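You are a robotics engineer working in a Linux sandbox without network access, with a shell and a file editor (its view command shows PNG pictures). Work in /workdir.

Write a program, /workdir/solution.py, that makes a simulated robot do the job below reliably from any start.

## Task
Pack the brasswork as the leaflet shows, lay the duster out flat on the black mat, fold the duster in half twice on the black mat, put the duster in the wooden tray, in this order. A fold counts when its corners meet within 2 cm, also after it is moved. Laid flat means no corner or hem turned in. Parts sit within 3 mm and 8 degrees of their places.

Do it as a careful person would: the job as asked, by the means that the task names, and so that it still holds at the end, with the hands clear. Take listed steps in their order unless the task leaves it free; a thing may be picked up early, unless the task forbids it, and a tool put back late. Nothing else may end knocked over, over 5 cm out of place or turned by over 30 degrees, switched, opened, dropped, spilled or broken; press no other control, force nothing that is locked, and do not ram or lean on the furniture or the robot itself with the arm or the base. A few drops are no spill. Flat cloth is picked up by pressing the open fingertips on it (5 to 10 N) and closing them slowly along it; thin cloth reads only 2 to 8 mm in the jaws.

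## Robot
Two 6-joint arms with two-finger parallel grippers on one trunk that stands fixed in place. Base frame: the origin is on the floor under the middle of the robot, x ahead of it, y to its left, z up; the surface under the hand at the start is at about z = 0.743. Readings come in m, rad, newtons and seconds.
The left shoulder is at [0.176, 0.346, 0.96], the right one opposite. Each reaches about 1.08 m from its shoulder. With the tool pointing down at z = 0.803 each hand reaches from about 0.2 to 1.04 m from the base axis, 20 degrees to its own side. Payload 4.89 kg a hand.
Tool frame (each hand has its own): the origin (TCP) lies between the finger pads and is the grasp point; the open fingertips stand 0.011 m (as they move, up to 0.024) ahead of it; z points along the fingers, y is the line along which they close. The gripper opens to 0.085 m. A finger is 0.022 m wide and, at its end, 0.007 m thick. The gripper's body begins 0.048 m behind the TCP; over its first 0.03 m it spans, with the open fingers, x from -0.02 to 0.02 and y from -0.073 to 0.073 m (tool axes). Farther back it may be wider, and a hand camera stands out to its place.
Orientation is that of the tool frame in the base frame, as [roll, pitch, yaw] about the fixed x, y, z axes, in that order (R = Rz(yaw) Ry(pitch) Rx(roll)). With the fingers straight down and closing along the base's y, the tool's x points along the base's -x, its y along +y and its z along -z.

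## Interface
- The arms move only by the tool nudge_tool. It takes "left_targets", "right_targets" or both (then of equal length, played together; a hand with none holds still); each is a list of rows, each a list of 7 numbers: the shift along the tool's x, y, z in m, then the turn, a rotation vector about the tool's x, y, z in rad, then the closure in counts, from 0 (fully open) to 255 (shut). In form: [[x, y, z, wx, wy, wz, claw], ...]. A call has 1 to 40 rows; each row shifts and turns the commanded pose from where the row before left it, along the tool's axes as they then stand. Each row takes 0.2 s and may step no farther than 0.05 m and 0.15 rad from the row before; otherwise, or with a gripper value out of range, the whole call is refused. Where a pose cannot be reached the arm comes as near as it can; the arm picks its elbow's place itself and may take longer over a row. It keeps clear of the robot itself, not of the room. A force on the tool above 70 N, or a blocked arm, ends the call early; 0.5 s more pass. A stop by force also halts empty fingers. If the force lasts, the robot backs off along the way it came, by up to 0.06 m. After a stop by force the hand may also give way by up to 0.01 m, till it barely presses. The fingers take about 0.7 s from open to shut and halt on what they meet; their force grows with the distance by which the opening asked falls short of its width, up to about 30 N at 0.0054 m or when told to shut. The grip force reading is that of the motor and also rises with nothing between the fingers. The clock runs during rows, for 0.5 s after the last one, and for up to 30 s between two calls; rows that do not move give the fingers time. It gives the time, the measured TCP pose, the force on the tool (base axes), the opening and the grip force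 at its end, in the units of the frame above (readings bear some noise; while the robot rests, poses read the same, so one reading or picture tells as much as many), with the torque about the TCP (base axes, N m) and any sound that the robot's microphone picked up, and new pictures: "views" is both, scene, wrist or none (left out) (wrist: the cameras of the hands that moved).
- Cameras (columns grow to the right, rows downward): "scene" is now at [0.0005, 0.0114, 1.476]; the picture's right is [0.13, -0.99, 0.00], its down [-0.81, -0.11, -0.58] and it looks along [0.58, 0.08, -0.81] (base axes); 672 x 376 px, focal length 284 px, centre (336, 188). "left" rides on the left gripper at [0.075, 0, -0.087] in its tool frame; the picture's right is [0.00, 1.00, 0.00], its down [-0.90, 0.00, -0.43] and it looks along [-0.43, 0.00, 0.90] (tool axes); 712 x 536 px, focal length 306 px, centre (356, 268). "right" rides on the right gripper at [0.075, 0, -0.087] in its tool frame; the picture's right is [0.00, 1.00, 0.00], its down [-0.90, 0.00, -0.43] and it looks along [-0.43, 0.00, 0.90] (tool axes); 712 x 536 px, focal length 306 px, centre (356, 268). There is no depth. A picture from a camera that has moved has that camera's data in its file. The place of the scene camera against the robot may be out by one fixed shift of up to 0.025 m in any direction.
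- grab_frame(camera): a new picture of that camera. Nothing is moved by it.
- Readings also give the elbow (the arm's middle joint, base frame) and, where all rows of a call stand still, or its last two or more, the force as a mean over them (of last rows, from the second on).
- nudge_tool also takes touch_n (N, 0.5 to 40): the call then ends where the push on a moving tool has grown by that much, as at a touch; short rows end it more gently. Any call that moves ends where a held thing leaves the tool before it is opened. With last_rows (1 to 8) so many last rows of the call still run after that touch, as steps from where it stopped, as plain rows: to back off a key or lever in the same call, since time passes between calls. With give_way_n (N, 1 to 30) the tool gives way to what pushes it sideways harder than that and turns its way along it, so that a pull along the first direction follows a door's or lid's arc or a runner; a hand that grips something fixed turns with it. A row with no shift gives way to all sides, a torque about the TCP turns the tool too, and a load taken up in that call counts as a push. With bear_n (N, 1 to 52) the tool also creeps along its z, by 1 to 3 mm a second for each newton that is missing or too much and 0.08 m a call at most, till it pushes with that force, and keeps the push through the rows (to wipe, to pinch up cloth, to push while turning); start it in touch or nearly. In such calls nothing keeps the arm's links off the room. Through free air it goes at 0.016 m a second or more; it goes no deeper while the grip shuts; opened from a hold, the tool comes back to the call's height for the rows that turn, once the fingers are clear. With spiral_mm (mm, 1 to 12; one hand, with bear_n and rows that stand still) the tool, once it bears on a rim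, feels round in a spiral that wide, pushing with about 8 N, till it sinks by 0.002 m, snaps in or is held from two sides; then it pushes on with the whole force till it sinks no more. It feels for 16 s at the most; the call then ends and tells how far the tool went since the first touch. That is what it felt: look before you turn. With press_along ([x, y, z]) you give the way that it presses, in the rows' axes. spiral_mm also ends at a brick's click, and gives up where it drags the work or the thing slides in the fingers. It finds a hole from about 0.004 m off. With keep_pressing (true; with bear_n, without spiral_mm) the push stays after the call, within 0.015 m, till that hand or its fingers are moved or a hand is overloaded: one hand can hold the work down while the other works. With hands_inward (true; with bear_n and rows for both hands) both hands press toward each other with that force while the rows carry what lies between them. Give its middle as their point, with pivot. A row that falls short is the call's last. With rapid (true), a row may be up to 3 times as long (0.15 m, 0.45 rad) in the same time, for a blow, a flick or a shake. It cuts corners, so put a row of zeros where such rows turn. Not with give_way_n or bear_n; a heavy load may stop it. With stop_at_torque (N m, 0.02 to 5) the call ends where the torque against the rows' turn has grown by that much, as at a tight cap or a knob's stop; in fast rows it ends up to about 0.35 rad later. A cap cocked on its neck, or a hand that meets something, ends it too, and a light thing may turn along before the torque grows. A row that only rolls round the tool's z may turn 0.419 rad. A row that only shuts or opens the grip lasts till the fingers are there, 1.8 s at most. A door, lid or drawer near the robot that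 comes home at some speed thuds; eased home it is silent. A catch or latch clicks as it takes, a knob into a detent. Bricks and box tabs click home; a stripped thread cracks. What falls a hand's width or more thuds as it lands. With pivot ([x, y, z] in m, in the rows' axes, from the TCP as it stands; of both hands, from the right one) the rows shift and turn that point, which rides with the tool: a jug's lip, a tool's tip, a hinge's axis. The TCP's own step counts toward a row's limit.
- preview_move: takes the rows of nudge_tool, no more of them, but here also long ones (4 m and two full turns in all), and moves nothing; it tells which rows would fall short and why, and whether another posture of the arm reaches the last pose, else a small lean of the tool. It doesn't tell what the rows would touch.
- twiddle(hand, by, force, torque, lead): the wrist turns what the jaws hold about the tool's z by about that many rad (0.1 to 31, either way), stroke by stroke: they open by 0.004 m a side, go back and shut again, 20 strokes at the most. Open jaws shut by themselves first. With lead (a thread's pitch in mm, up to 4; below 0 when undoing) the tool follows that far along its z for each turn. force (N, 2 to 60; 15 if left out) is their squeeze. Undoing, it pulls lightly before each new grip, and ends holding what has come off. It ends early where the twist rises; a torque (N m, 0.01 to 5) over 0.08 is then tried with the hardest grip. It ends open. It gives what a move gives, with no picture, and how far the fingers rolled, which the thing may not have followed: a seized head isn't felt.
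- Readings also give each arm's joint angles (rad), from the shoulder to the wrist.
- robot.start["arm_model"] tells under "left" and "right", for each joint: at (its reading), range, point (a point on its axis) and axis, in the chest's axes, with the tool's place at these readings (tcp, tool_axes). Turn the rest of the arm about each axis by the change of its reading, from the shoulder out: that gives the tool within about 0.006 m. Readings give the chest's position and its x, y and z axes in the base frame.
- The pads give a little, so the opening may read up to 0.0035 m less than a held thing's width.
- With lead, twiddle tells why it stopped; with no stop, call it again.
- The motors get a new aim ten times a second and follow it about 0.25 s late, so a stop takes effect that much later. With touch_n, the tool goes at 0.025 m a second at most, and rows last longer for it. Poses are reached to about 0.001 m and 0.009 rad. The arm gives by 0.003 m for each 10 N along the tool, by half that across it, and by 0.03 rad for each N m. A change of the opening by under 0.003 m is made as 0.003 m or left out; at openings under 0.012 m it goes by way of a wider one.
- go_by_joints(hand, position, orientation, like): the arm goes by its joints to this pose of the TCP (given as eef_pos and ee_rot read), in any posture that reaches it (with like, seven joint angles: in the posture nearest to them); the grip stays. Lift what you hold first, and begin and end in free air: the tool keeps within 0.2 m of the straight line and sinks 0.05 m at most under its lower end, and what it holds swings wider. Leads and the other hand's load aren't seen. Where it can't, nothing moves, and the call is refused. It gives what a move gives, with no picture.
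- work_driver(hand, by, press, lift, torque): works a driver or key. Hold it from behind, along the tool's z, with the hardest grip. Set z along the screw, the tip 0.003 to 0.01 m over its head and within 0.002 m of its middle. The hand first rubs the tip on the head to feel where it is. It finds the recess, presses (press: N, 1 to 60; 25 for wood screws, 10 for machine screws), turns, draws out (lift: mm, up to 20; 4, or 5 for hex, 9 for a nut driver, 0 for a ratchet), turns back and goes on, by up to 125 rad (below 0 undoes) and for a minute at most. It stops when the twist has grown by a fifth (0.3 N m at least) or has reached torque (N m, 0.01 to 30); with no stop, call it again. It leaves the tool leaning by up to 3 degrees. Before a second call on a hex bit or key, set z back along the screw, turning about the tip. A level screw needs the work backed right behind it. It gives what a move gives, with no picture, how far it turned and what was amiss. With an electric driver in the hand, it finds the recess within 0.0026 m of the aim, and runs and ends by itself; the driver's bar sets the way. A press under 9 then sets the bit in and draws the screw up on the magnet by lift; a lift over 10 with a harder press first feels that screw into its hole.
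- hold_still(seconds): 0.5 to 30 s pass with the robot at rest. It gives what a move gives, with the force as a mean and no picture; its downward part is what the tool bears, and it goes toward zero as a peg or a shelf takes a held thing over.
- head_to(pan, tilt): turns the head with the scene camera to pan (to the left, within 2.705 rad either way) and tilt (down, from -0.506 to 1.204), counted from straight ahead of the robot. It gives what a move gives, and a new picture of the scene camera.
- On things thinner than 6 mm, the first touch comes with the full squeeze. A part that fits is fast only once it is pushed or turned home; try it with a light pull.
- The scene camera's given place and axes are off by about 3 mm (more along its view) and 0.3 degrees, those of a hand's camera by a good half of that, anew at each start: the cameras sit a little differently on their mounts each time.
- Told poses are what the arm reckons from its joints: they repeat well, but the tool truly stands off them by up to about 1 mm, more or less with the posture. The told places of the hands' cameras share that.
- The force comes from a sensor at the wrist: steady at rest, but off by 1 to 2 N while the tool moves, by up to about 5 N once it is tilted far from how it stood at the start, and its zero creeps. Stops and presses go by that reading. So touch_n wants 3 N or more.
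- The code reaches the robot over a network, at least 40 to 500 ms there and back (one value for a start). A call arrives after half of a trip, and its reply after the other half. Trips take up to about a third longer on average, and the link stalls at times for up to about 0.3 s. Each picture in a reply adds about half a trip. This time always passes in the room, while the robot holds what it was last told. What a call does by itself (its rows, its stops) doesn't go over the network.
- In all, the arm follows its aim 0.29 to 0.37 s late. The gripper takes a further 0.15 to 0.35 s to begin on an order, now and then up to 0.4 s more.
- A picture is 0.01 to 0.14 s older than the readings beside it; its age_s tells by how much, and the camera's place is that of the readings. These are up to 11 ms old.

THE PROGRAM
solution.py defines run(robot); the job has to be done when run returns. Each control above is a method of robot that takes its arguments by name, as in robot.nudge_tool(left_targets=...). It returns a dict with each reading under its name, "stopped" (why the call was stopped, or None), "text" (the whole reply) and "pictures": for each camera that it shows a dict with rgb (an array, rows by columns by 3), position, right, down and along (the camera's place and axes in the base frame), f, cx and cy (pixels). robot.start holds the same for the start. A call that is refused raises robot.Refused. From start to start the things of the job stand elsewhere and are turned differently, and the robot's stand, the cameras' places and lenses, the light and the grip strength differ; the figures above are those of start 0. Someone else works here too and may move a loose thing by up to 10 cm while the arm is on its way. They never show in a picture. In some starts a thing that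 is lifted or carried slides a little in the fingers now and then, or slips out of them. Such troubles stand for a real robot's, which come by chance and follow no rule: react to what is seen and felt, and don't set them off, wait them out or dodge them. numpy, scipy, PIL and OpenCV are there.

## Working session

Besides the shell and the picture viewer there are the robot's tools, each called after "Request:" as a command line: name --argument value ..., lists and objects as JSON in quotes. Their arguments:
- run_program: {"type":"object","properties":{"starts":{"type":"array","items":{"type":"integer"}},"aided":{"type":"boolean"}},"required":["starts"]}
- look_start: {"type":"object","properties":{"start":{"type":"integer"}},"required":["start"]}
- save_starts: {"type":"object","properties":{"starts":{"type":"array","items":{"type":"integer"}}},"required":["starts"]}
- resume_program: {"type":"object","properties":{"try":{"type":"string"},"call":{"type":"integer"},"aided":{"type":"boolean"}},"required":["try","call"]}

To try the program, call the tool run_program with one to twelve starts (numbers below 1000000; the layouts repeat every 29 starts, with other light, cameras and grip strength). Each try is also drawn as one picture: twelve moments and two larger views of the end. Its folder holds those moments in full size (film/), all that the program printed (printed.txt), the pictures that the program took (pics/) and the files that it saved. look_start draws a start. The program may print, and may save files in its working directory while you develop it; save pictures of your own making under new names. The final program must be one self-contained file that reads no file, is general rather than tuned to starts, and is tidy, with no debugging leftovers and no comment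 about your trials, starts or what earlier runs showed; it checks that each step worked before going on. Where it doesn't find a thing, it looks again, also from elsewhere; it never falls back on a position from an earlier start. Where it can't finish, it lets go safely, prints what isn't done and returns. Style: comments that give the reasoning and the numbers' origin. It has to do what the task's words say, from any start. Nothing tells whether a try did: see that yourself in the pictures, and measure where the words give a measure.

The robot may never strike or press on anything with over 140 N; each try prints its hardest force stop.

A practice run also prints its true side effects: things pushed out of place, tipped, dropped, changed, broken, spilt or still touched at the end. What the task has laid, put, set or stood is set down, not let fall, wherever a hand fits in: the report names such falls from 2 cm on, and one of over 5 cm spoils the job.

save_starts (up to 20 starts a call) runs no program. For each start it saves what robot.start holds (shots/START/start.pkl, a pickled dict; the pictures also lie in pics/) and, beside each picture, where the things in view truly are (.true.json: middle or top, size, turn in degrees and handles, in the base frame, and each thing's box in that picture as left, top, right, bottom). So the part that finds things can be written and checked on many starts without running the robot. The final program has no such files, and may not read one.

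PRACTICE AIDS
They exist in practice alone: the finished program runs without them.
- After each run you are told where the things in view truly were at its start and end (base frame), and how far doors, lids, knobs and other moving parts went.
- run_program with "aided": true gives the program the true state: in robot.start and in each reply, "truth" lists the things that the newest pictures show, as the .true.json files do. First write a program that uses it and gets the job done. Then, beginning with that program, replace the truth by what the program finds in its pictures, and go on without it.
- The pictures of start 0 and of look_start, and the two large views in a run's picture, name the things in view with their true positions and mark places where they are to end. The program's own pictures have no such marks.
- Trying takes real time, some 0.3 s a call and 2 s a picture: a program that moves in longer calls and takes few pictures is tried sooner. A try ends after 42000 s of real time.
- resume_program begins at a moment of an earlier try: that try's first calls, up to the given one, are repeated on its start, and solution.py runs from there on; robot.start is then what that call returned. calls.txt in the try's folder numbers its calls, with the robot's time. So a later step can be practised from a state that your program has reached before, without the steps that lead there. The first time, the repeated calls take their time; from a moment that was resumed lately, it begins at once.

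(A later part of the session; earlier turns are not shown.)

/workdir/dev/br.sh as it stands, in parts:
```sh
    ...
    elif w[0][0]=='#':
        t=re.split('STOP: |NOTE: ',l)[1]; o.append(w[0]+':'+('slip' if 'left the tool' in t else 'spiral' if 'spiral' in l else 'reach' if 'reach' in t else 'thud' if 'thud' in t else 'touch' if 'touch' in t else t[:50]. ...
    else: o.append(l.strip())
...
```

```bash
cd /workdir; sed -i "s/'touch' if 'touch' in t else t\[:50\].strip()))/'r'+re.search(r'row (\\\\d+)',t).group(1) if 'touch_n' in l else t[:50].strip()))/" dev/br.sh; show(){ awk -v a="#$2 " -v b="#$3 " 'index($0,a){f=1} f{print} index($0,b){exit}' runs/026_start$1/log.txt | cut -c1-${4:-230}; }; echo 150; show 150 40 52; echo 167; show 167 20 31;  show 167 177 188 | grep -v preview; echo 168; show 168 14 24 300
```

```text
150
  #40 nudge_tool  L[1] [0.5764 0.4921 0.8379] F[-0.1, 0.2, -0.2] gap 0.0461 t=83.2
  #41 nudge_tool {'touch_n': 8} L[6] [0.5903 0.4928 0.7916] F[0.5, 0.1, -0.2] gap 0.0461 t=86.3
  #42 nudge_tool  L[3] [0.5903 0.4928 0.7916] F[0.2, -0.3, -0.5] gap 0.0320 t=88.3
  #43 nudge_tool  L[1] [0.5903 0.4928 0.7916] F[0.6, 0.1, -0.2] gap 0.0320 t=90.2
TAKE engine lamp [0.0105 0.0002 0.0508] yaw -0.002 m 0.00 up [-0.2974 -0.0072 -0.9547] 
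  #44 nudge_tool  L[2] [0.5903 0.4926 0.8254] F[0.6, 0.2, -1.4] gap 0.0320 t=91.7
  #45 nudge_tool  L[5] [0.6926 0.5555 0.8256] F[-0.5, -0.2, -1.8] gap 0.0320 t=93.7
  #46 nudge_tool  L[2] [0.6926 0.5556 0.8269] F[-0.5, 0.0, -1.5] gap 0.0320 t=95.1
  #47 nudge_tool {'touch_n': 5} L[9] [0.6931 0.556  0.8153] F[0.5, -0.5, -0.4] gap 0.0320 t=97.1 STOP: stopped in row 6 (left hand): the force on the tool changed by as much as was asked; the commanded pose now li
  #48 nudge_tool  L[1] [0.6931 0.556  0.8153] F[-0.2, -0.3, -0.5] gap 0.0320 t=98.3
  #49 nudge_tool {'bear_n': 8, 'spiral_mm': 5, 'press_along': [0.29743028732559273, 0.006294247821190089, 0.9547227904610746]} L[3] [0.689  0.5519 0.8069] F[4.2, -3.0, 7.4] gap 0.0320 t=115.9
INSERT np.True_ 
  #50 nudge_tool  L[2] [0.6889 0.552  0.8069] F[0.5, 0.2, -1.0] gap 0.0423 t=118.2
  #51 nudge_tool  L[3] [0.6727 0.5523 0.8605] F[-0.2, -0.1, -0.8] gap 0.0423 t=119.8
  #52 nudge_tool  L[5] [0.6699 0.4956 0.9006] F[0.2, -0.6, -0.4] gap 0.0848 t=122.0
167
  #20 nudge_tool {'touch_n': 8} L[6] [0.601  0.6823 0.7901] F[-0.6, 0.4, 0.1] gap 0.0464 t=46.3
  #21 nudge_tool  L[3] [0.601  0.6821 0.789 ] F[-0.7, 0.1, -0.2] gap 0.0320 t=49.0
  #22 nudge_tool  L[1] [0.601  0.6821 0.7891] F[-0.6, 0.5, -0.1] gap 0.0320 t=50.4
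TAKE engine lamp [-0.0004  0.0001  0.0491] yaw -0.000 m 0.00 
  #23 nudge_tool  L[2] [0.6007 0.6825 0.8236] F[-0.6, 0.0, -1.1] gap 0.0320 t=51.8
  #24 nudge_tool  L[13] [0.6475 0.5552 0.8233] F[-0.2, 0.4, -0.9] gap 0.0320 t=55.5
  #25 nudge_tool  L[2] [0.6475 0.5551 0.8253] F[-0.2, 0.7, -0.7] gap 0.0320 t=56.9
  #26 nudge_tool {'touch_n': 5} L[9] [0.6477 0.5553 0.8131] F[0.3, 0.8, 0.7] gap 0.0320 t=58.9 STOP: stopped in row 6 (left hand): the force on the tool changed by as much as was asked; the commanded pose now li
  #27 nudge_tool  L[1] [0.6476 0.5553 0.8131] F[-0.1, 0.8, 0.1] gap 0.0320 t=60.1
  #28 nudge_tool {'bear_n': 8, 'spiral_mm': 5, 'press_along': [0.0019999986666669333, 0.006592592648516742, 0.9999762685821622]} L[3] [0.6477 0.5556 0.7973] F[-0.4, 0.7, 0.6] gap 0.0320 t=65.0 STOP: stopped in row 3 (left hand): i
INSERT np.True_ 
  #29 nudge_tool  L[2] [0.6478 0.5556 0.7973] F[-0.2, 0.5, 0.0] gap 0.0420 t=66.9
  #30 nudge_tool  L[3] [0.6479 0.5558 0.8649] F[0.1, 0.6, -1.0] gap 0.0420 t=68.5
  #31 nudge_tool  L[4] [0.6193 0.495  0.8996] F[0.3, 0.9, -0.8] gap 0.0852 t=70.3
  #177 nudge_tool {'touch_n': 8} L[4] [0.5056 0.4006 0.7849] F[0.0, 0.7, 0.0] gap 0.0432 t=400.6
  #178 nudge_tool  L[3] [0.5056 0.4009 0.785 ] F[0.0, 0.6, 0.3] gap 0.0288 t=403.3
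  #179 nudge_tool  L[1] [0.5057 0.4008 0.785 ] F[0.3, 0.5, 0.0] gap 0.0288 t=404.7
TAKE grease cup [ 0.0002 -0.      0.045 ] yaw 0.000 m 0.00 
  #180 nudge_tool  L[3] [0.5051 0.4009 0.8522] F[0.5, 0.5, -1.1] gap 0.0288 t=406.4
  #181 nudge_tool  L[4] [0.5904 0.4355 0.8517] F[-0.4, 0.4, -0.7] gap 0.0288 t=408.2
  #182 nudge_tool  L[3] [0.5896 0.4351 0.8213] F[0.3, 0.7, -0.9] gap 0.0288 t=409.9
  #183 nudge_tool {'touch_n': 5} L[9] [0.5897 0.435  0.809 ] F[0.3, 0.7, -0.2] gap 0.0288 t=411.9 STOP: stopped in row 5 (left hand): the force on the tool changed by as much as was asked; the commanded pose now li
  #184 nudge_tool  L[1] [0.5898 0.4351 0.809 ] F[0.0, 0.9, 0.0] gap 0.0288 t=413.1
  #185 nudge_tool {'bear_n': 8, 'spiral_mm': 5, 'press_along': [0.003999989333341867, -0.0015926401752804848, 0.9999907317483523]} L[3] [0.593  0.4389 0.8026] F[0.1, 0.3, 0.6] gap 0.0284 t=425.2 STOP: stopped in row 3 (left hand):
INSERT np.True_ 
  #186 nudge_tool  L[2] [0.593  0.4389 0.8026] F[-0.1, 0.0, -0.1] gap 0.0392 t=427.1
  #187 nudge_tool  L[3] [0.593  0.439  0.8653] F[-0.5, 0.5, -0.1] gap 0.0392 t=428.7
  #188 nudge_tool  L[4] [0.6199 0.4953 0.8998] F[-0.2, 0.3, -0.8] gap 0.0852 t=430.6
168
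  #14 grab_frame {'camera': 'left'}
FIND_PARTS [engine lamp [0.5151 0.6209 0.74  ] yaw 2.716 m 0.92 (err mm [-0.2 -0.4  0. ] tilt 0 yaw -114.0); engine lamp [0.6068 0.5593 0.74  ] yaw -0.884 m 0.82 (err mm [-1.3 -0.8  0. ] tilt 0 yaw 37.0); grease cup [0.5062 0.4927 0.74  ] yaw 0.000 m 0.82 (err mm [-0.8 -1.3  0. ] tilt 0 yaw 44.0); s
  #15 preview_move  PREVIEW every row is in reach
  #16 nudge_tool  L[10] [0.5148 0.6211 0.8505] F[-0.3, -0.4, -0.4] gap 0.0464 t=31.4
  #17 grab_frame {'camera': 'left'}
  #18 preview_move  PREVIEW every row is in reach
  #19 nudge_tool  L[27] [0.5163 0.6212 0.85  ] F[-0.9, 0.1, 1.4] gap 0.0464 t=39.4
  #20 grab_frame {'camera': 'left'}
  #21 preview_move  PREVIEW every row is in reach
  #22 nudge_tool  L[27] [0.5158 0.6209 0.8498] F[-0.4, 0.0, 0.1] gap 0.0464 t=47.0
  #23 grab_frame {'camera': 'left'}
  #24 preview_move  PREVIEW every row is in reach
```

```bash
cd /workdir; wc -l src/*.py dev/*.py dev/*.sh | tail -60; ls runs | tail -15
```

```text
   235 src/a_core.py
    82 src/b_see.py
   326 src/c_shapes.py
   353 src/d_brass.py
    51 src/e_outline.py
   424 src/f_duster.py
   147 dev/base0.py
    46 dev/cl.py
    26 dev/e1.py
     4 dev/e2.py
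    27 dev/e3.py
    17 dev/e4.py
    29 dev/e5.py
     8 dev/e6.py
    34 dev/e7.py
    35 dev/e8.py
    23 dev/fix.py
    14 dev/geo.py
    66 dev/harness.py
    10 dev/lay.py
    17 dev/lib.py
     7 dev/logwrap.py
    71 dev/mock.py
    13 dev/mont.py
    65 dev/p1.py
    39 dev/p2.py
    29 dev/p3.py
    15 dev/p4.py
    12 dev/pk.py
    11 dev/pk2.py
    12 dev/rel.py
    20 dev/sheet.py
    21 dev/stat.py
    11 dev/stat2.py
     9 dev/stat3.py
    20 dev/steps.py
    18 dev/stw.py
    15 dev/t.py
    21 dev/t2.py
    10 dev/t3.py
    20 dev/t4.py
    20 dev/t5.py
    12 dev/t6.py
    12 dev/t7.py
    21 dev/tk.py
    13 dev/trim.py
    22 dev/br.sh
     5 dev/build.sh
     3 dev/folds.sh
     3 dev/last.sh
     4 dev/show.sh
     3 dev/tows.sh
  2531 total
025_start129
025_start130
025_start137
026_start145
026_start148
026_start150
026_start154
026_start156
026_start160
026_start164
026_start165
026_start167
026_start168
026_start171
026_start173
```

```bash
cd /workdir; cat src/a_core.py src/b_see.py
```

```text
"""Packs the brasswork, lays the duster flat on the mat, folds it twice and puts it in the tray.

Lengths are in metres in the base frame, unless a table says millimetres. Where things stand is
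found in the wrist cameras' pictures; only their shapes, colours and heights are built in.
"""
from dataclasses import dataclass, replace
from itertools import product

import cv2
import numpy as np
from scipy.optimize import minimize
from scipy.spatial.transform import Rotation

LEFT, RIGHT = "left", "right"
UP = np.array([0.0, 0.0, 1.0])
BENCH_Z = 0.740  # the bench's top
MAT_Z = 0.743    # the mat is 3 mm thick


class Trouble(Exception):
    """A step could not be done."""


def unit(vector):
    return np.asarray(vector, float) / max(np.linalg.norm(vector), 1e-12)


def at(xy, z):
    return np.array([xy[0], xy[1], z], float)


def bearing(vector):
    return float(np.arctan2(vector[1], vector[0]))


def toward(angle):
    return np.array([np.cos(angle), np.sin(angle)])


def wrap(angle, period=2 * np.pi):
    return (angle + period / 2) % period - period / 2


def ramp(value, low, high):
    return np.clip((value - low) / (high - low), 0, 1)


def spin(yaw):
    return Rotation.from_rotvec(UP * yaw)


def turned(xy, angle):
    return np.asarray(xy) @ spin(angle).as_matrix()[:2, :2].T


# ------------------------------------------------------------------------------------ the arms

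FINGERS_DOWN = Rotation.from_matrix(np.diag([-1.0, 1.0, -1.0]))
FULL_GAP = 0.085
CAMERA = np.array([0.075, 0.0, -0.087])  # the wrist camera's place in the tool's frame
# From robot.start["arm_model"]: each arm swings about an upright axis, the hand hangs 0.134 m
# inward of the arm's plane, and the last joint turns 3.05 rad either way (less a margin here).
ARM_AXIS = {LEFT: np.array([0.06, 0.42]), RIGHT: np.array([0.06, -0.42])}
HAND_OFFSET = {LEFT: 0.134, RIGHT: -0.134}
SHOULDER_Z = 0.96
WRIST_RANGE = 3.0


def down(yaw=0.0, pitch=0.0):
    """Fingers down and closing along y, tipped forward by pitch, then turned by yaw."""
    return spin(yaw) * Rotation.from_euler("y", -pitch) * FINGERS_DOWN


def heading(hand, position):
    """The yaw at which the last joint is in the middle of its range."""
    reach = np.asarray(position)[:2] - ARM_AXIS[hand]
    return bearing(reach) + np.arcsin(HAND_OFFSET[hand] / max(np.linalg.norm(reach), 0.15))


def reachable_yaw(hand, position, yaw):
    middle = heading(hand, position)
    return middle + np.clip(wrap(yaw - middle), -WRIST_RANGE, WRIST_RANGE)


def spare_reach(hand, position, rotation):
    """How far the arm is from its limits. Upper arm and forearm are 0.816 m together; from their
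    end a 0.1 m link leads to the tool's axis, 0.242 m behind the TCP. With that wrist nearer than
    0.285 m to the arm's axis, a low hand folds the arm against the robot's body."""
    pointing = rotation.apply(UP)
    wrist = position - 0.242 * pointing
    forward = at(toward(heading(hand, wrist)), 0)
    end = wrist - 0.1 * unit(np.cross(pointing, np.cross(UP, forward))) - at(ARM_AXIS[hand], SHOULDER_Z)
    return min(0.816 - np.hypot(end @ forward, end[2]), np.linalg.norm(wrist[:2] - ARM_AXIS[hand]) - 0.285)


def tip_length(gap):
    """How far the fingertips stand ahead of the TCP: they swing on arcs, 11 mm open to 24 shut."""
    return float(np.interp(gap, [0.0, 0.03, 0.05, 0.07, FULL_GAP], [0.0245, 0.024, 0.022, 0.017, 0.011]))


def fingertip(rotation, gap, side):
    """From the TCP to the lowest corner of one pad's end; side is -1 or 1 along the tool's y."""
    low = np.clip(-rotation.apply([1, 0, 0])[2] / 0.1, -1, 1)
    return rotation.apply([0.011 * low, side * gap / 2, tip_length(gap)])


def closure(gap):
    return float(np.clip(255 * (1 - gap / FULL_GAP), 0, 255))


def between(hand, start, end, step, turn_step):
    """Poses from start to end, one for each row, turning the way that the last joint allows."""
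    yaws, leans = [], []
    for position, rotation in (start, end):
        turn = rotation * FINGERS_DOWN.inv()
        middle = heading(hand, position)
        yaws.append(middle + wrap(2 * np.arctan2(*turn.as_quat()[2:]) - middle))
        leans.append(spin(-yaws[-1]) * turn)
    tip = (leans[0].inv() * leans[1]).as_rotvec()
    angle = abs(yaws[1] - yaws[0]) + np.linalg.norm(tip)
    rows = max(np.linalg.norm(end[0] - start[0]) / step, angle / turn_step)

    def pose(share):
        return (start[0] + share * (end[0] - start[0]),
                spin(yaws[0] + share * (yaws[1] - yaws[0])) * leans[0]
                * Rotation.from_rotvec(share * tip) * FINGERS_DOWN)
    return pose, max(1, int(np.ceil(rows)))


class Arms:
    """Moves the hands to poses of the base frame and keeps the newest readings."""

    def __init__(self, robot):
        self.robot = robot
        self.state = dict(robot.start)
        self.claw = {hand: closure(self.gap(hand)) for hand in (LEFT, RIGHT)}
        self.camera_error = {hand: np.zeros(3) for hand in (LEFT, RIGHT)}

    def position(self, hand):
        return np.array(self.state[hand + "_eef_pos"])

    def rotation(self, hand):
        return Rotation.from_euler("xyz", self.state[hand + "_ee_rot"])

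    def gap(self, hand):
        return self.state[hand + "_finger_gap"]

    def downward(self, hand):
        """Straight down, in the tool's axes."""
        return [float(v) for v in self.rotation(hand).inv().apply(-UP)]

    def send(self, rows, **options):
        """Plays {hand: rows}; returns why that was stopped, or None."""
        count = len(next(iter(rows.values())))
        for first in range(0, count, 40):
            targets = {hand + "_targets": [[float(v) for v in row] for row in own[first:first + 40]]
                       for hand, own in rows.items()}
            self.state.update(self.robot.nudge_tool(**targets, **options))
            if self.state["stopped"]:
                break
        return self.state["stopped"]

    def rows(self, routes, step, turn_step=0.14):
        """Rows for {hand: [(position, rotation or None), ...]}; the hands pass their poses together.
        A row may shift 0.05 m and turn 0.15 rad."""
        last = {hand: (self.position(hand), self.rotation(hand)) for hand in routes}
        rows = {hand: [] for hand in routes}
        for poses in zip(*routes.values()):
            legs = {hand: between(hand, last[hand], (np.asarray(p, float), last[hand][1] if r is None else r),
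                                  step, turn_step)
                    for hand, (p, r) in zip(routes, poses)}
            count = max(own for _, own in legs.values())
            for hand, (pose, _) in legs.items():
                for index in range(1, count + 1):
                    (p0, r0), last[hand] = last[hand], pose(index / count)
                    shift, turn = r0.inv().apply(last[hand][0] - p0), r0.inv() * last[hand][1]
                    rows[hand].append([*shift, *turn.as_rotvec(), self.claw[hand]])
        return rows

    def move(self, routes, step=0.045, rest=0, **options):
        """Follows the routes, then rests for so many rows; returns what went amiss, or None."""
        rows = self.rows(routes, step)
        for hand in rows:
            rows[hand] += [[0] * 6 + [self.claw[hand]]] * rest
        stopped = self.send(rows, **options)
        # A row out of reach ends the call without a stop; under bear_n the height is the robot's affair.
        axes = 2 if "bear_n" in options else 3
        short = any(np.linalg.norm((self.position(hand) - route[-1][0])[:axes]) > 0.008
                    for hand, route in routes.items())
        return stopped or ("out of reach" if short else None)

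    def can(self, routes):
        """Whether the arms could follow these routes to their ends."""
        targets = {hand + "_targets": [[float(v) for v in row] for row in own]
                   for hand, own in self.rows(routes, 0.2, 0.45).items()}
        return "fall short" not in self.robot.preview_move(**targets)["text"]

    def go(self, hand, position, rotation=None, **options):
        return self.move({hand: [(position, rotation)]}, **options)

    def shift(self, offsets, **options):
        return self.move({hand: [(self.position(hand) + offset, None)] for hand, offset in offsets.items()}, **options)

    def travel(self, hand, position, rotation, height, **options):
        """Up to the given height, across, and down to the pose."""
        here = self.position(hand)
        route = [(at(here, height), None)] if here[2] < height - 0.003 else []
        route.append((at(position, max(height, position[2])), rotation))
        if position[2] < height:
            route.append((position, rotation))
        return self.move({hand: route}, **options)

    def withdraw(self, goals, height):
        """Up to the given height and on to {hand: pose}. Where a hand is hemmed in by the other arm
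        or by the body, it first steps to its own side or forward."""
        for forward, aside in ((0, 0), (0, 0.05), (0.06, 0), (0.06, 0.1), (-0.05, 0.05)):
            routes = {}
            for hand, goal in goals.items():
                first = self.position(hand) + [forward, aside * np.sign(ARM_AXIS[hand][1]), 0.02 * bool(forward or aside)]
                routes[hand] = [(first, None), (at(first, max(first[2], height)), None), goal]
            if self.can(routes):
                return self.move(routes, rest=2)
        return "out of reach"

    def grip(self, hands, gap, rows=1, **options):
        """Sets the opening; over several rows it changes evenly."""
        plan = {hand: [[0] * 6 + [claw] for claw in np.linspace(self.claw[hand], closure(gap), rows + 1)[1:]]
                for hand in hands}
        self.claw.update({hand: closure(gap) for hand in hands})
        return self.send(plan, **options)

    def look(self, hand):
        picture = self.robot.grab_frame(camera=hand)["pictures"][hand]
        return View(picture, self.rotation(hand).apply(self.camera_error[hand]))


# --------------------------------------------------------------------------------- the pictures

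FINGER_ROW = 312  # below this row of a wrist picture the open fingers hide much


class Chart:
    """A level square grid about a point; rows run along x and columns along y."""

    def __init__(self, centre, half, cell):
        self.cell = cell
        self.size = 2 * int(half / cell) + 1
        self.origin = np.asarray(centre, float)[:2] - self.size // 2 * cell

    def place(self, row_column):
        return self.origin + np.asarray(row_column) * self.cell

    def index(self, xy):
        return (np.asarray(xy)[..., :2] - self.origin) / self.cell

    def points(self, z):
        xy = self.place(np.moveaxis(np.indices((self.size, self.size)), 0, -1))
        return np.dstack([xy, np.full(xy.shape[:2], z)])


class View:
    """A picture with its camera, and its colours as logarithms, which shade changes little."""

    BENCH_TINT = (-0.30, -0.20)  # log(R/G) and log(B/G) of the green bench under white light

    def __init__(self, picture, correction=0.0):
        self.rgb = picture["rgb"]
        self.eye = np.array(picture["position"]) + correction
        self.axes = np.array([picture["right"], picture["down"], picture["along"]], float)
        self.focal = picture["f"]
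        self.centre = np.array([picture["cx"], picture["cy"]], float)
        red, green, blue = np.moveaxis(np.log(self.rgb.astype(np.float32) + 8), -1, 0)
        self.red, self.blue, self.light = red - green, blue - green, green - np.log(140, dtype=np.float32)
        # The bench serves as the grey card against the camera's colour cast and exposure. A cast trades
        # red for blue, so their sum tells the bench (-0.5) from grey (0) beforehand.
        bench = (np.abs(self.red + self.blue + 0.5) < 0.2) & (self.red < 0) & (self.blue > -0.45) & (self.rgb[..., 1] > 50)
        if bench.sum() > 2000:
            self.red += self.BENCH_TINT[0] - np.median(self.red[bench])
            self.blue += self.BENCH_TINT[1] - np.median(self.blue[bench])
            self.light -= np.median(self.light[bench])
        self.warm = self.red - self.blue  # bench -0.1, grey 0, wood 0.3, copper 0.65, brass 0.5 to 1.5
        self.green = ramp(-self.red, 0.12, 0.22) * ramp(-self.blue, -0.05, 0.08) * (1 - ramp(self.warm, 0.1, 0.3))
        self.yellow = ramp(-self.blue, 0.3, 0.5) * ramp(self.red, -0.15, -0.05)

    def project(self, points):
        """Pixel coordinates (column, row), with the first pixel's middle at 0.5."""
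        local = (np.asarray(points) - self.eye) @ self.axes.T
        return self.centre + self.focal * local[..., :2] / np.maximum(local[..., 2:], 1e-3)

    def point(self, pixels, z):
        """Where the rays through these pixels meet the height z."""
        flat = (np.asarray(pixels, float) - self.centre) / self.focal
        rays = np.concatenate([flat, np.ones_like(flat[..., :1])], -1) @ self.axes
        return self.eye + rays * ((z - self.eye[2]) / np.minimum(rays[..., 2:], -1e-3))

    def shows(self, points):
        """Whether all these points are in the picture and clear of the wide open fingers."""
        column, row = self.project(points).T
        aside = np.abs(column - self.centre[0])
        return bool(np.all((row > 2) & (aside < self.centre[0] - 3) & (row < np.where(aside < 98, 460, FINGER_ROW))))

    def sample(self, image, points, outside=0.0):
        """The image's values at a two-dimensional array of points."""
        pixels = (self.project(points) - 0.5).astype(np.float32)
        return cv2.remap(image.astype(np.float32), pixels[..., 0], pixels[..., 1], cv2.INTER_LINEAR,
                         borderMode=cv2.BORDER_CONSTANT, borderValue=outside)


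def search(cost, start, steps, rounds=2):
    """Nelder-Mead from start, begun anew with smaller steps so that it doesn't stall on pixel edges."""
    best, steps = np.zeros(len(start)), np.asarray(steps, float)
    for size in 0.3 ** np.arange(rounds):
        simplex = best + size * np.vstack([np.zeros(len(start)), np.eye(len(start))])
        best = minimize(lambda v: cost(start + v * steps), best, method="Nelder-Mead",
                        options={"initial_simplex": simplex, "xatol": 0.15 * size, "fatol": np.inf}).x
    return start + best * steps
```

```bash
cd /workdir; cat src/c_shapes.py
```

```text
# --------------------------------------------------------------- finding the brasswork by its shape
# A thing is a list of convex pieces, each of one stuff. It is found by painting it into the
# picture and moving it till the painted stuffs agree best with the colours there.

ANY, BRASS, COPPER, GREY, WOOD, HOLE, BENCH, DARK, BROWN = range(9)
RING = toward(np.linspace(0, 2 * np.pi, 24, endpoint=False)).T
SQUARE = np.array([[1, 1], [-1, 1], [-1, -1], [1, -1]])
UPRIGHT, LYING, UPTURNED = 1, 0, -1


def piece(stuff, section, *levels):
    """A cross-section scaled through (height, size) levels, in millimetres; it rests on its first level."""
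    points = np.vstack([np.c_[section * size, np.full(len(section), height)] for height, size in levels])
    return stuff, points / 1000, UP, levels[0][0] / 1000


def lens(stuff, radius, back, front):
    """A disc on the lamp's +x face, 32 mm up."""
    points = np.vstack([np.c_[np.full(len(RING), x), RING * radius + [0, 32]] for x in (back, front)])
    return stuff, points / 1000, np.array([1.0, 0.0, 0.0]), back / 1000


@dataclass(eq=False)
class Kind:
    name: str
    pieces: list
    height: float
    radius: float  # of the circle round its widest place
    width: float   # where the jaws take it
    tips: float    # the fingertips' height over its foot, so that they stay over the block's top


# Profiles measured in close-ups from the wrist camera; the origin is the middle of the foot.
# They begin 1 or 2 mm up, because the lowest rim mirrors the bench and doesn't show as metal.
LAMP = Kind("engine lamp", [
    piece(BRASS, SQUARE, (2, 15.8), (44, 15.8)), lens(BRASS, 11.5, 16, 19), lens(GREY, 7.5, 19, 19),
    piece(BRASS, RING, (44, 10), (57, 9)), piece(COPPER, RING, (57, 12.2), (59, 12), (63, 8.5), (66, 2))],
    height=0.066, radius=0.023, width=0.032, tips=0.025)
VALVE = Kind("safety valve", [
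    piece(COPPER, RING, (1, 18.6), (7.5, 18.6)), piece(COPPER, RING, (7.5, 10), (39, 9.3)),
    piece(BRASS, RING, (39, 9.3), (56, 15.5), (58, 15.5)), piece(GREY, RING, (58, 11.2))],
    height=0.058, radius=0.019, width=0.031, tips=0.036)
CUP = Kind("grease cup", [
    piece(BRASS, RING, (2, 13), (28, 13)), piece(COPPER, RING, (28, 14.3), (34.5, 14.3))],
    height=0.036, radius=0.015, width=0.029, tips=0.021)
WHISTLE = Kind("whistle", [
    piece(BRASS, RING, (2, 10), (17, 10), (21, 9)), piece(BRASS, RING, (21, 5), (30, 5)),
    piece(BRASS, RING, (30, 9), (66.5, 9)), piece(BRASS, RING, (66.5, 3), (73.5, 3), (75, 1.5))],
    height=0.075, radius=0.010, width=0.018, tips=0.040)

# The leaflet's steps in their order: the kind, the socket's place in the block and its half width
# (mm; x runs from the row of small round sockets to the lamps' row). The lenses face the round row.
PACKING = [(LAMP, (28, 60), 17), (LAMP, (28, -60), 17), (VALVE, (28, 0), 20),
           (CUP, (-30, 60), 14), (CUP, (-30, -60), 14), (WHISTLE, (-30, 0), 11)]
BLOCK_HALF = np.array([0.060, 0.095])
BLOCK_TOP = 0.764
SOCKET_DEPTH = 0.016
BLOCK = Kind("carrying block", [
    piece(ANY, SQUARE * BLOCK_HALF, (0, 1000), (24, 1000)), piece(WOOD, SQUARE * BLOCK_HALF, (24, 995))]
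    + [piece(HOLE, (SQUARE if kind is LAMP else RING) * half + place, (24, 1)) for kind, place, half in PACKING],
    height=0.024, radius=0.113, width=0.12, tips=0.0)
MAT_HALF = np.array([0.210, 0.280])
MAT = Kind("black mat", [piece(DARK, SQUARE * MAT_HALF, (3, 1000))], height=0.003, radius=0.35, width=0.42, tips=0.0)
TRAY_HALF = np.array([0.125, 0.125])
TRAY = Kind("wooden tray", [piece(BROWN, SQUARE * TRAY_HALF, (0, 1000), (28, 1000))],
            height=0.028, radius=0.177, width=0.25, tips=0.0)


@dataclass(eq=False)
class Thing:
    kind: Kind
    foot: np.ndarray
    rotation: Rotation
    match: float = 0.0  # how well the picture agreed with it, from -1 to 1
    sunk: float = 0.0   # how much of it a socket hides

    @classmethod
    def about(cls, kind, middle, rotation):
        return cls(kind, middle - rotation.apply(UP * kind.height / 2), rotation)

    @property
    def yaw(self):
        return bearing(self.rotation.apply([1, 0, 0]))

    @property
    def axis(self):
        return self.rotation.apply(UP)

    @property
    def posture(self):
        return round(self.axis[2])

    @property
    def middle(self):
        return self.foot + self.axis * self.kind.height / 2

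    @property
    def ground(self):
        """The height of what it rests on."""
        return self.middle[2] - (self.kind.width if self.posture == LYING else self.kind.height) / 2

    @property
    def believable(self):
        """In front of the block, a part's dull sides count against it."""
        return self.match > (0.15 if self.ground > MAT_Z + 0.01 else 0.5)

    def moved(self, shift, turn=(0, 0, 0)):
        """Shifted, and turned about its middle."""
        return replace(self.about(self.kind, self.middle + shift, Rotation.from_rotvec(turn) * self.rotation), sunk=self.sunk)

    def outlines(self, view):
        """(stuff, pixels) of its pieces, the hidden ones first."""
        matrix = self.rotation.as_matrix()
        eye = (view.eye - self.foot) @ matrix
        order = []
        for stuff, points, normal, level in self.kind.pieces:
            order.insert(len(order) if eye @ normal > level else 0,
                         (stuff, view.project(np.maximum(points, [-1, -1, self.sunk]) @ matrix.T + self.foot)))
        return order


def beyond(thing, half, xy):
    """How far points lie outside a rectangular thing, seen from above; negative inside it."""
    return (np.abs(turned(xy - thing.foot[:2], -thing.yaw)) - half).max(-1)


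def paint(view, things, image, corner=0.0, zoom=1, only=None):
    """Paints the things' stuffs (or only this one value) into a window of the picture."""
    for thing in things:
        for stuff, pixels in thing.outlines(view):
            sixteenths = np.round(np.clip((pixels - corner) * zoom - 0.5, -5000, 5000) * 16).astype(np.int32)
            cv2.fillConvexPoly(image, cv2.convexHull(sixteenths), stuff if only is None else only, cv2.LINE_8, 4)
    return image


def silhouette(view, things, grow=0):
    mask = paint(view, things, np.zeros(view.light.shape, np.uint8), only=1)
    return cv2.dilate(mask, np.ones((2 * grow + 1,) * 2, np.uint8)) > 0


def evidence(view, block=None):
    """For each stuff, how well each pixel agrees with it, from -1 to 1."""
    glare = ramp(view.light, 0.25, 0.45)
    metal = np.maximum(ramp(view.warm, 0.1, 0.5), glare * ramp(view.warm, 0.0, 0.2))
    coppery = ramp(view.red / np.maximum(view.warm, 0.1), 0.24, 0.40)  # brass to 0.27, copper from 0.37
    # A top that mirrors the light burns out and loses its hue; unlike the floor, it is a small island.
    burnt = ramp(view.rgb[..., 0], 205, 230) * ramp(view.rgb[..., 1], 180, 205) * (1 - ramp(view.warm, 0.45, 0.7))
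    _, islands, stats, _ = cv2.connectedComponentsWithStats(((view.light > 0.2) & (view.green < 0.5)).astype(np.uint8))
    burnt *= (stats[:, cv2.CC_STAT_AREA] < (0.05 * view.focal / (view.eye[2] - BLOCK_TOP)) ** 2)[islands]
    metal = np.maximum(metal, burnt)
    brass, copper = 1 - 0.6 * coppery * (1 - burnt), 1 - 0.6 * (1 - coppery) * (1 - burnt)
    if block is not None:  # in front of the brown block a thing has to be yellow or bright to count
        plain = np.maximum(ramp(-view.blue, 0.35, 0.55) * (1 - coppery), ramp(view.warm, 0.4, 0.6) * ramp(view.light, -0.3, 0))
        metal = np.where(silhouette(view, [block], 1), np.maximum(plain, burnt), metal)
    grey = 1 - ramp(np.hypot(view.red, view.blue), 0.1, 0.3)
    # A socket shows its blue felt, or its dark wall.
    hole = np.maximum(ramp(-view.warm, 0.1, 0.3), ramp(-(view.light + view.red), 0.4, 0.8)) * (1 - view.green)
    wood = np.maximum(ramp(view.warm, 0.02, 0.15), glare) * (1 - hole) * (1 - view.green)
    dark, brown = grey * (1 - ramp(view.light, 0.05, 0.3)), ramp(view.red, 0.0, 0.1) * (1 - glare)
    shares = [np.full_like(metal, 0.5), metal * brass, metal * copper, grey, wood, hole]
    # The duster may lie over the bench, the mat and the tray: where it does, nothing is known of them.
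    shares += [share + view.yellow * (0.5 - share) for share in (view.green, dark, brown)]
    return 2 * np.array(shares, np.float32) - 1


class Matcher:
    """Scores things against one window of a picture, enlarged for sub-pixel edges."""

    def __init__(self, view, layers, thing, margin, zoom):
        pixels = np.vstack([pixels for _, pixels in thing.outlines(view)])
        margin = margin * view.focal / np.linalg.norm(thing.middle - view.eye)
        size = np.array(layers.shape[:0:-1])
        self.corner = np.clip(pixels.min(0) - margin, 0, size - 2).astype(int)
        end = np.clip(pixels.max(0) + margin, self.corner + 2, size).astype(int)
        window = layers[:, self.corner[1]:end[1], self.corner[0]:end[0]]
        self.layers = np.array([cv2.resize(layer, None, fx=zoom, fy=zoom) for layer in window])
        self.view, self.zoom = view, zoom

    def score(self, *things):
        """The summed agreement, and the area that it was summed over, in pixels."""
        stuffs = paint(self.view, things, np.zeros(self.layers.shape[1:], np.uint8), self.corner, self.zoom).ravel()
        painted = np.flatnonzero(stuffs)
        total = self.layers.reshape(len(self.layers), -1)[stuffs[painted], painted].sum()
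        return total / self.zoom ** 2, len(painted) / self.zoom ** 2

    def fit(self, thing, shifts, turns=(), rounds=2, carried=lambda thing: []):
        """Moves the thing along these steps and about these turns to its best place: (score, thing)."""
        ways = np.array([[*shift, 0, 0, 0] for shift in shifts] + [[0, 0, 0, *turn] for turn in turns])

        def placed(amounts):
            return thing.moved(*np.split(amounts @ ways, 2))

        def cost(amounts):
            other = placed(amounts)
            return -self.score(other, *carried(other))[0]
        best = placed(search(cost, np.zeros(len(ways)), np.ones(len(ways)), rounds))
        total, area = self.score(best, *carried(best))
        best.match = total / max(area, 1)
        return total, best


LEVEL = np.eye(3)[:2]


def seat(block, index):
    """The part of this step of the leaflet, as it sits in the block."""
    kind, place, _ = PACKING[index]
    foot = block.foot + block.rotation.apply(at(np.array(place) / 1000, BLOCK.height - SOCKET_DEPTH))
    return Thing(kind, foot, block.rotation * spin(np.pi), sunk=SOCKET_DEPTH)


def find_flat(view, kind, yaws):
    """The block, the mat or the tray anywhere in the picture, by its top in a border of bench; or None."""
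    layers = evidence(view)
    layers[DARK, FINGER_ROW:] = 0  # the fingers are as dark as the mat
    chart = Chart(view.point([view.centre[0], FINGER_ROW / 2], BENCH_Z), 0.7, 0.003 + kind.radius / 100)
    pattern = Chart((0, 0), kind.radius + 0.03, chart.cell)
    points = chart.points(BENCH_Z + kind.height)
    plans = {stuff: view.sample(layers[stuff], points) for stuff in {BENCH, *(p[0] for p in kind.pieces)} - {ANY}}
    best = (-np.inf, None)
    for yaw in yaws:
        stuffs = np.zeros((pattern.size,) * 2, np.uint8)
        for stuff, corners, _, _ in kind.pieces:
            cells = np.round(pattern.index(spin(yaw).apply(corners))[:, ::-1]).astype(np.int32)
            cv2.fillConvexPoly(stuffs, cv2.convexHull(cells), stuff)
        away = cv2.distanceTransform((stuffs == 0).astype(np.uint8), cv2.DIST_L2, 3) * chart.cell
        stuffs[(away > 0.005) & (away < 0.022)] = BENCH
        score = sum(cv2.matchTemplate(plan, (stuffs == stuff).astype(np.float32), cv2.TM_CCORR) for stuff, plan in plans.items())
        peak = np.unravel_index(score.argmax(), score.shape)
        if score[peak] > best[0]:
            best = (score[peak], Thing(kind, at(chart.place(np.array(peak) + pattern.size // 2), BENCH_Z), spin(yaw)))
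    matcher = Matcher(view, layers, best[1], 0.02, 1)
    turns = (0, np.pi) if kind is BLOCK else (0,)
    _, thing = max((matcher.fit(best[1].moved(0, UP * turn), 0.004 * LEVEL, [0.04 * UP]) for turn in turns),
                   key=lambda fit: fit[0])
    return thing if thing.match > 0.45 else None


def find_block(view):
    return find_flat(view, BLOCK, np.radians(np.arange(-180, 180, 10)))


def fit_part(view, layers, guess, step, zoom, any_yaw=False):
    """The part near the guess and in its posture: (score, part). A lamp's lens is tried on all four faces."""
    matcher = Matcher(view, layers, guess, 0.008 + 3 * step, zoom)
    if guess.kind is not LAMP:
        return matcher.fit(guess, step * LEVEL, [0.15 * UP] if guess.posture == LYING else [])
    turns = np.radians([0, 30, 60]) if any_yaw else [0]
    _, box = max((matcher.fit(guess.moved(0, UP * turn), step * LEVEL, [0.15 * UP], rounds=1) for turn in turns),
                 key=lambda fit: fit[0])
    return max((matcher.fit(box.moved(0, box.axis * quarter * np.pi / 2), 0.001 * LEVEL, [0.04 * UP]) for quarter in range(4)),
               key=lambda fit: fit[0])


def lying(kind, xy, ground, direction):
    return Thing.about(kind, at(xy, ground + kind.width / 2), spin(direction) * Rotation.from_euler("y", np.pi / 2))


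def explain(view, layers, pixel, ground):
    """The part, in any posture, that best explains the metal round this pixel. ground(xy) is the height
    of the bench, the mat or the block there."""
    fits = []
    for kind in (LAMP, VALVE, CUP, WHISTLE):
        for share in (0.25, 0.8):
            level = ground(view.point(pixel, BLOCK_TOP + 0.01)[:2])
            middle = at(view.point(pixel, level + share * kind.height), level + kind.height / 2)
            # The lamp and the whistle have round heads and can't stand on them.
            for turn in (0, np.pi) if kind in (VALVE, CUP) else (0,):
                guess = Thing.about(kind, middle, Rotation.from_euler("x", turn))
                fits.append(fit_part(view, layers, guess, 0.004, 2, any_yaw=True))
        xy = view.point(pixel, level + kind.width / 2)[:2]
        guesses = [lying(kind, xy + along * kind.height * toward(direction), level, direction)
                   for direction in np.radians(np.arange(0, 360, 20)) for along in (-0.25, 0, 0.25)]
        matcher = Matcher(view, layers, guesses[1], kind.height, 1)
        guesses.sort(key=lambda guess: -matcher.score(guess)[0])
        reverse = next(guess for guess in guesses if guess.axis @ guesses[0].axis < -0.7)
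        fits += [fit_part(view, layers, guess, 0.003, 2) for guess in (guesses[0], reverse)]
    # Parts seldom fall over, so another posture than upright has to explain clearly more.
    _, part = max(fits, key=lambda fit: fit[0] * (1 if fit[1].posture == UPRIGHT else 0.85))
    level = ground(part.middle[:2])
    return fit_part(view, layers, part.moved((level - part.ground) / (part.middle - view.eye)[2] * (part.middle - view.eye)), 0.002, 3)[1]


def discount(view, layers, things):
    """The evidence without what these known things account for."""
    return np.where(silhouette(view, things, 2), np.minimum(layers, 0), layers)


def find_parts(view, block, mat, packed, ground):
    """The loose parts in the picture: each patch of metal is explained by the best shape."""
    layers = discount(view, evidence(view, block), packed)
    # A seed is a small patch of metal amid the bench, the mat or the block: that leaves out
    # the leaflet's drawings, the tray and the duster.
    size = view.focal * 0.012 / (view.eye[2] - BENCH_Z)
    metal = np.maximum(layers[BRASS], layers[COPPER]) > 0.3
    bare = np.maximum(view.green, silhouette(view, [block, mat]) & ~metal)
    duster = cv2.dilate((cv2.blur(view.yellow, (int(5 * size),) * 2) > 0.9).astype(np.uint8), np.ones((int(10 * size),) * 2))
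    seeds = metal & (cv2.blur(bare, (int(7 * size),) * 2) > 0.2) & (duster == 0)
    seeds[FINGER_ROW:] = False
    parts = []
    for _ in range(14):
        density = cv2.GaussianBlur(seeds.astype(np.float32), (0, 0), size / 2)
        row, column = np.unravel_index(density.argmax(), density.shape)
        if density[row, column] < 0.45:
            break
        part = explain(view, layers, [column, row], ground)
        seeds = cv2.circle(seeds.astype(np.uint8), (int(column), int(row)), int(size), 0, -1) > 0
        border = silhouette(view, [part], 6) & ~silhouette(view, [part], 2)
        whole = not (border[[0, -1]].any() or border[:, [0, -1]].any())
        if part.believable and whole and bare[border].mean() > 0.4:
            parts.append(part)
            layers = discount(view, layers, [part])
            seeds &= ~silhouette(view, [part], 3)
    return parts


def sits(view, layers, block, index):
    """Whether the part of this step is seen in its socket, the right way round, and no metal lies about it."""
    wanted = seat(block, index)
    _, part = fit_part(view, layers, wanted, 0.002, 2)
    border = silhouette(view, [part], 9) & ~silhouette(view, [part], 4)
    # An empty socket scores -1; a seated part at least -0.1, also where it mirrors the dark wood.
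    return (part.match > -0.3 and np.linalg.norm(part.foot - wanted.foot) < 0.003
            and abs(wrap(part.yaw - wanted.yaw)) < np.radians(8)
            and (np.maximum(layers[BRASS], layers[COPPER])[border] > 0.3).mean() < 0.12)
```

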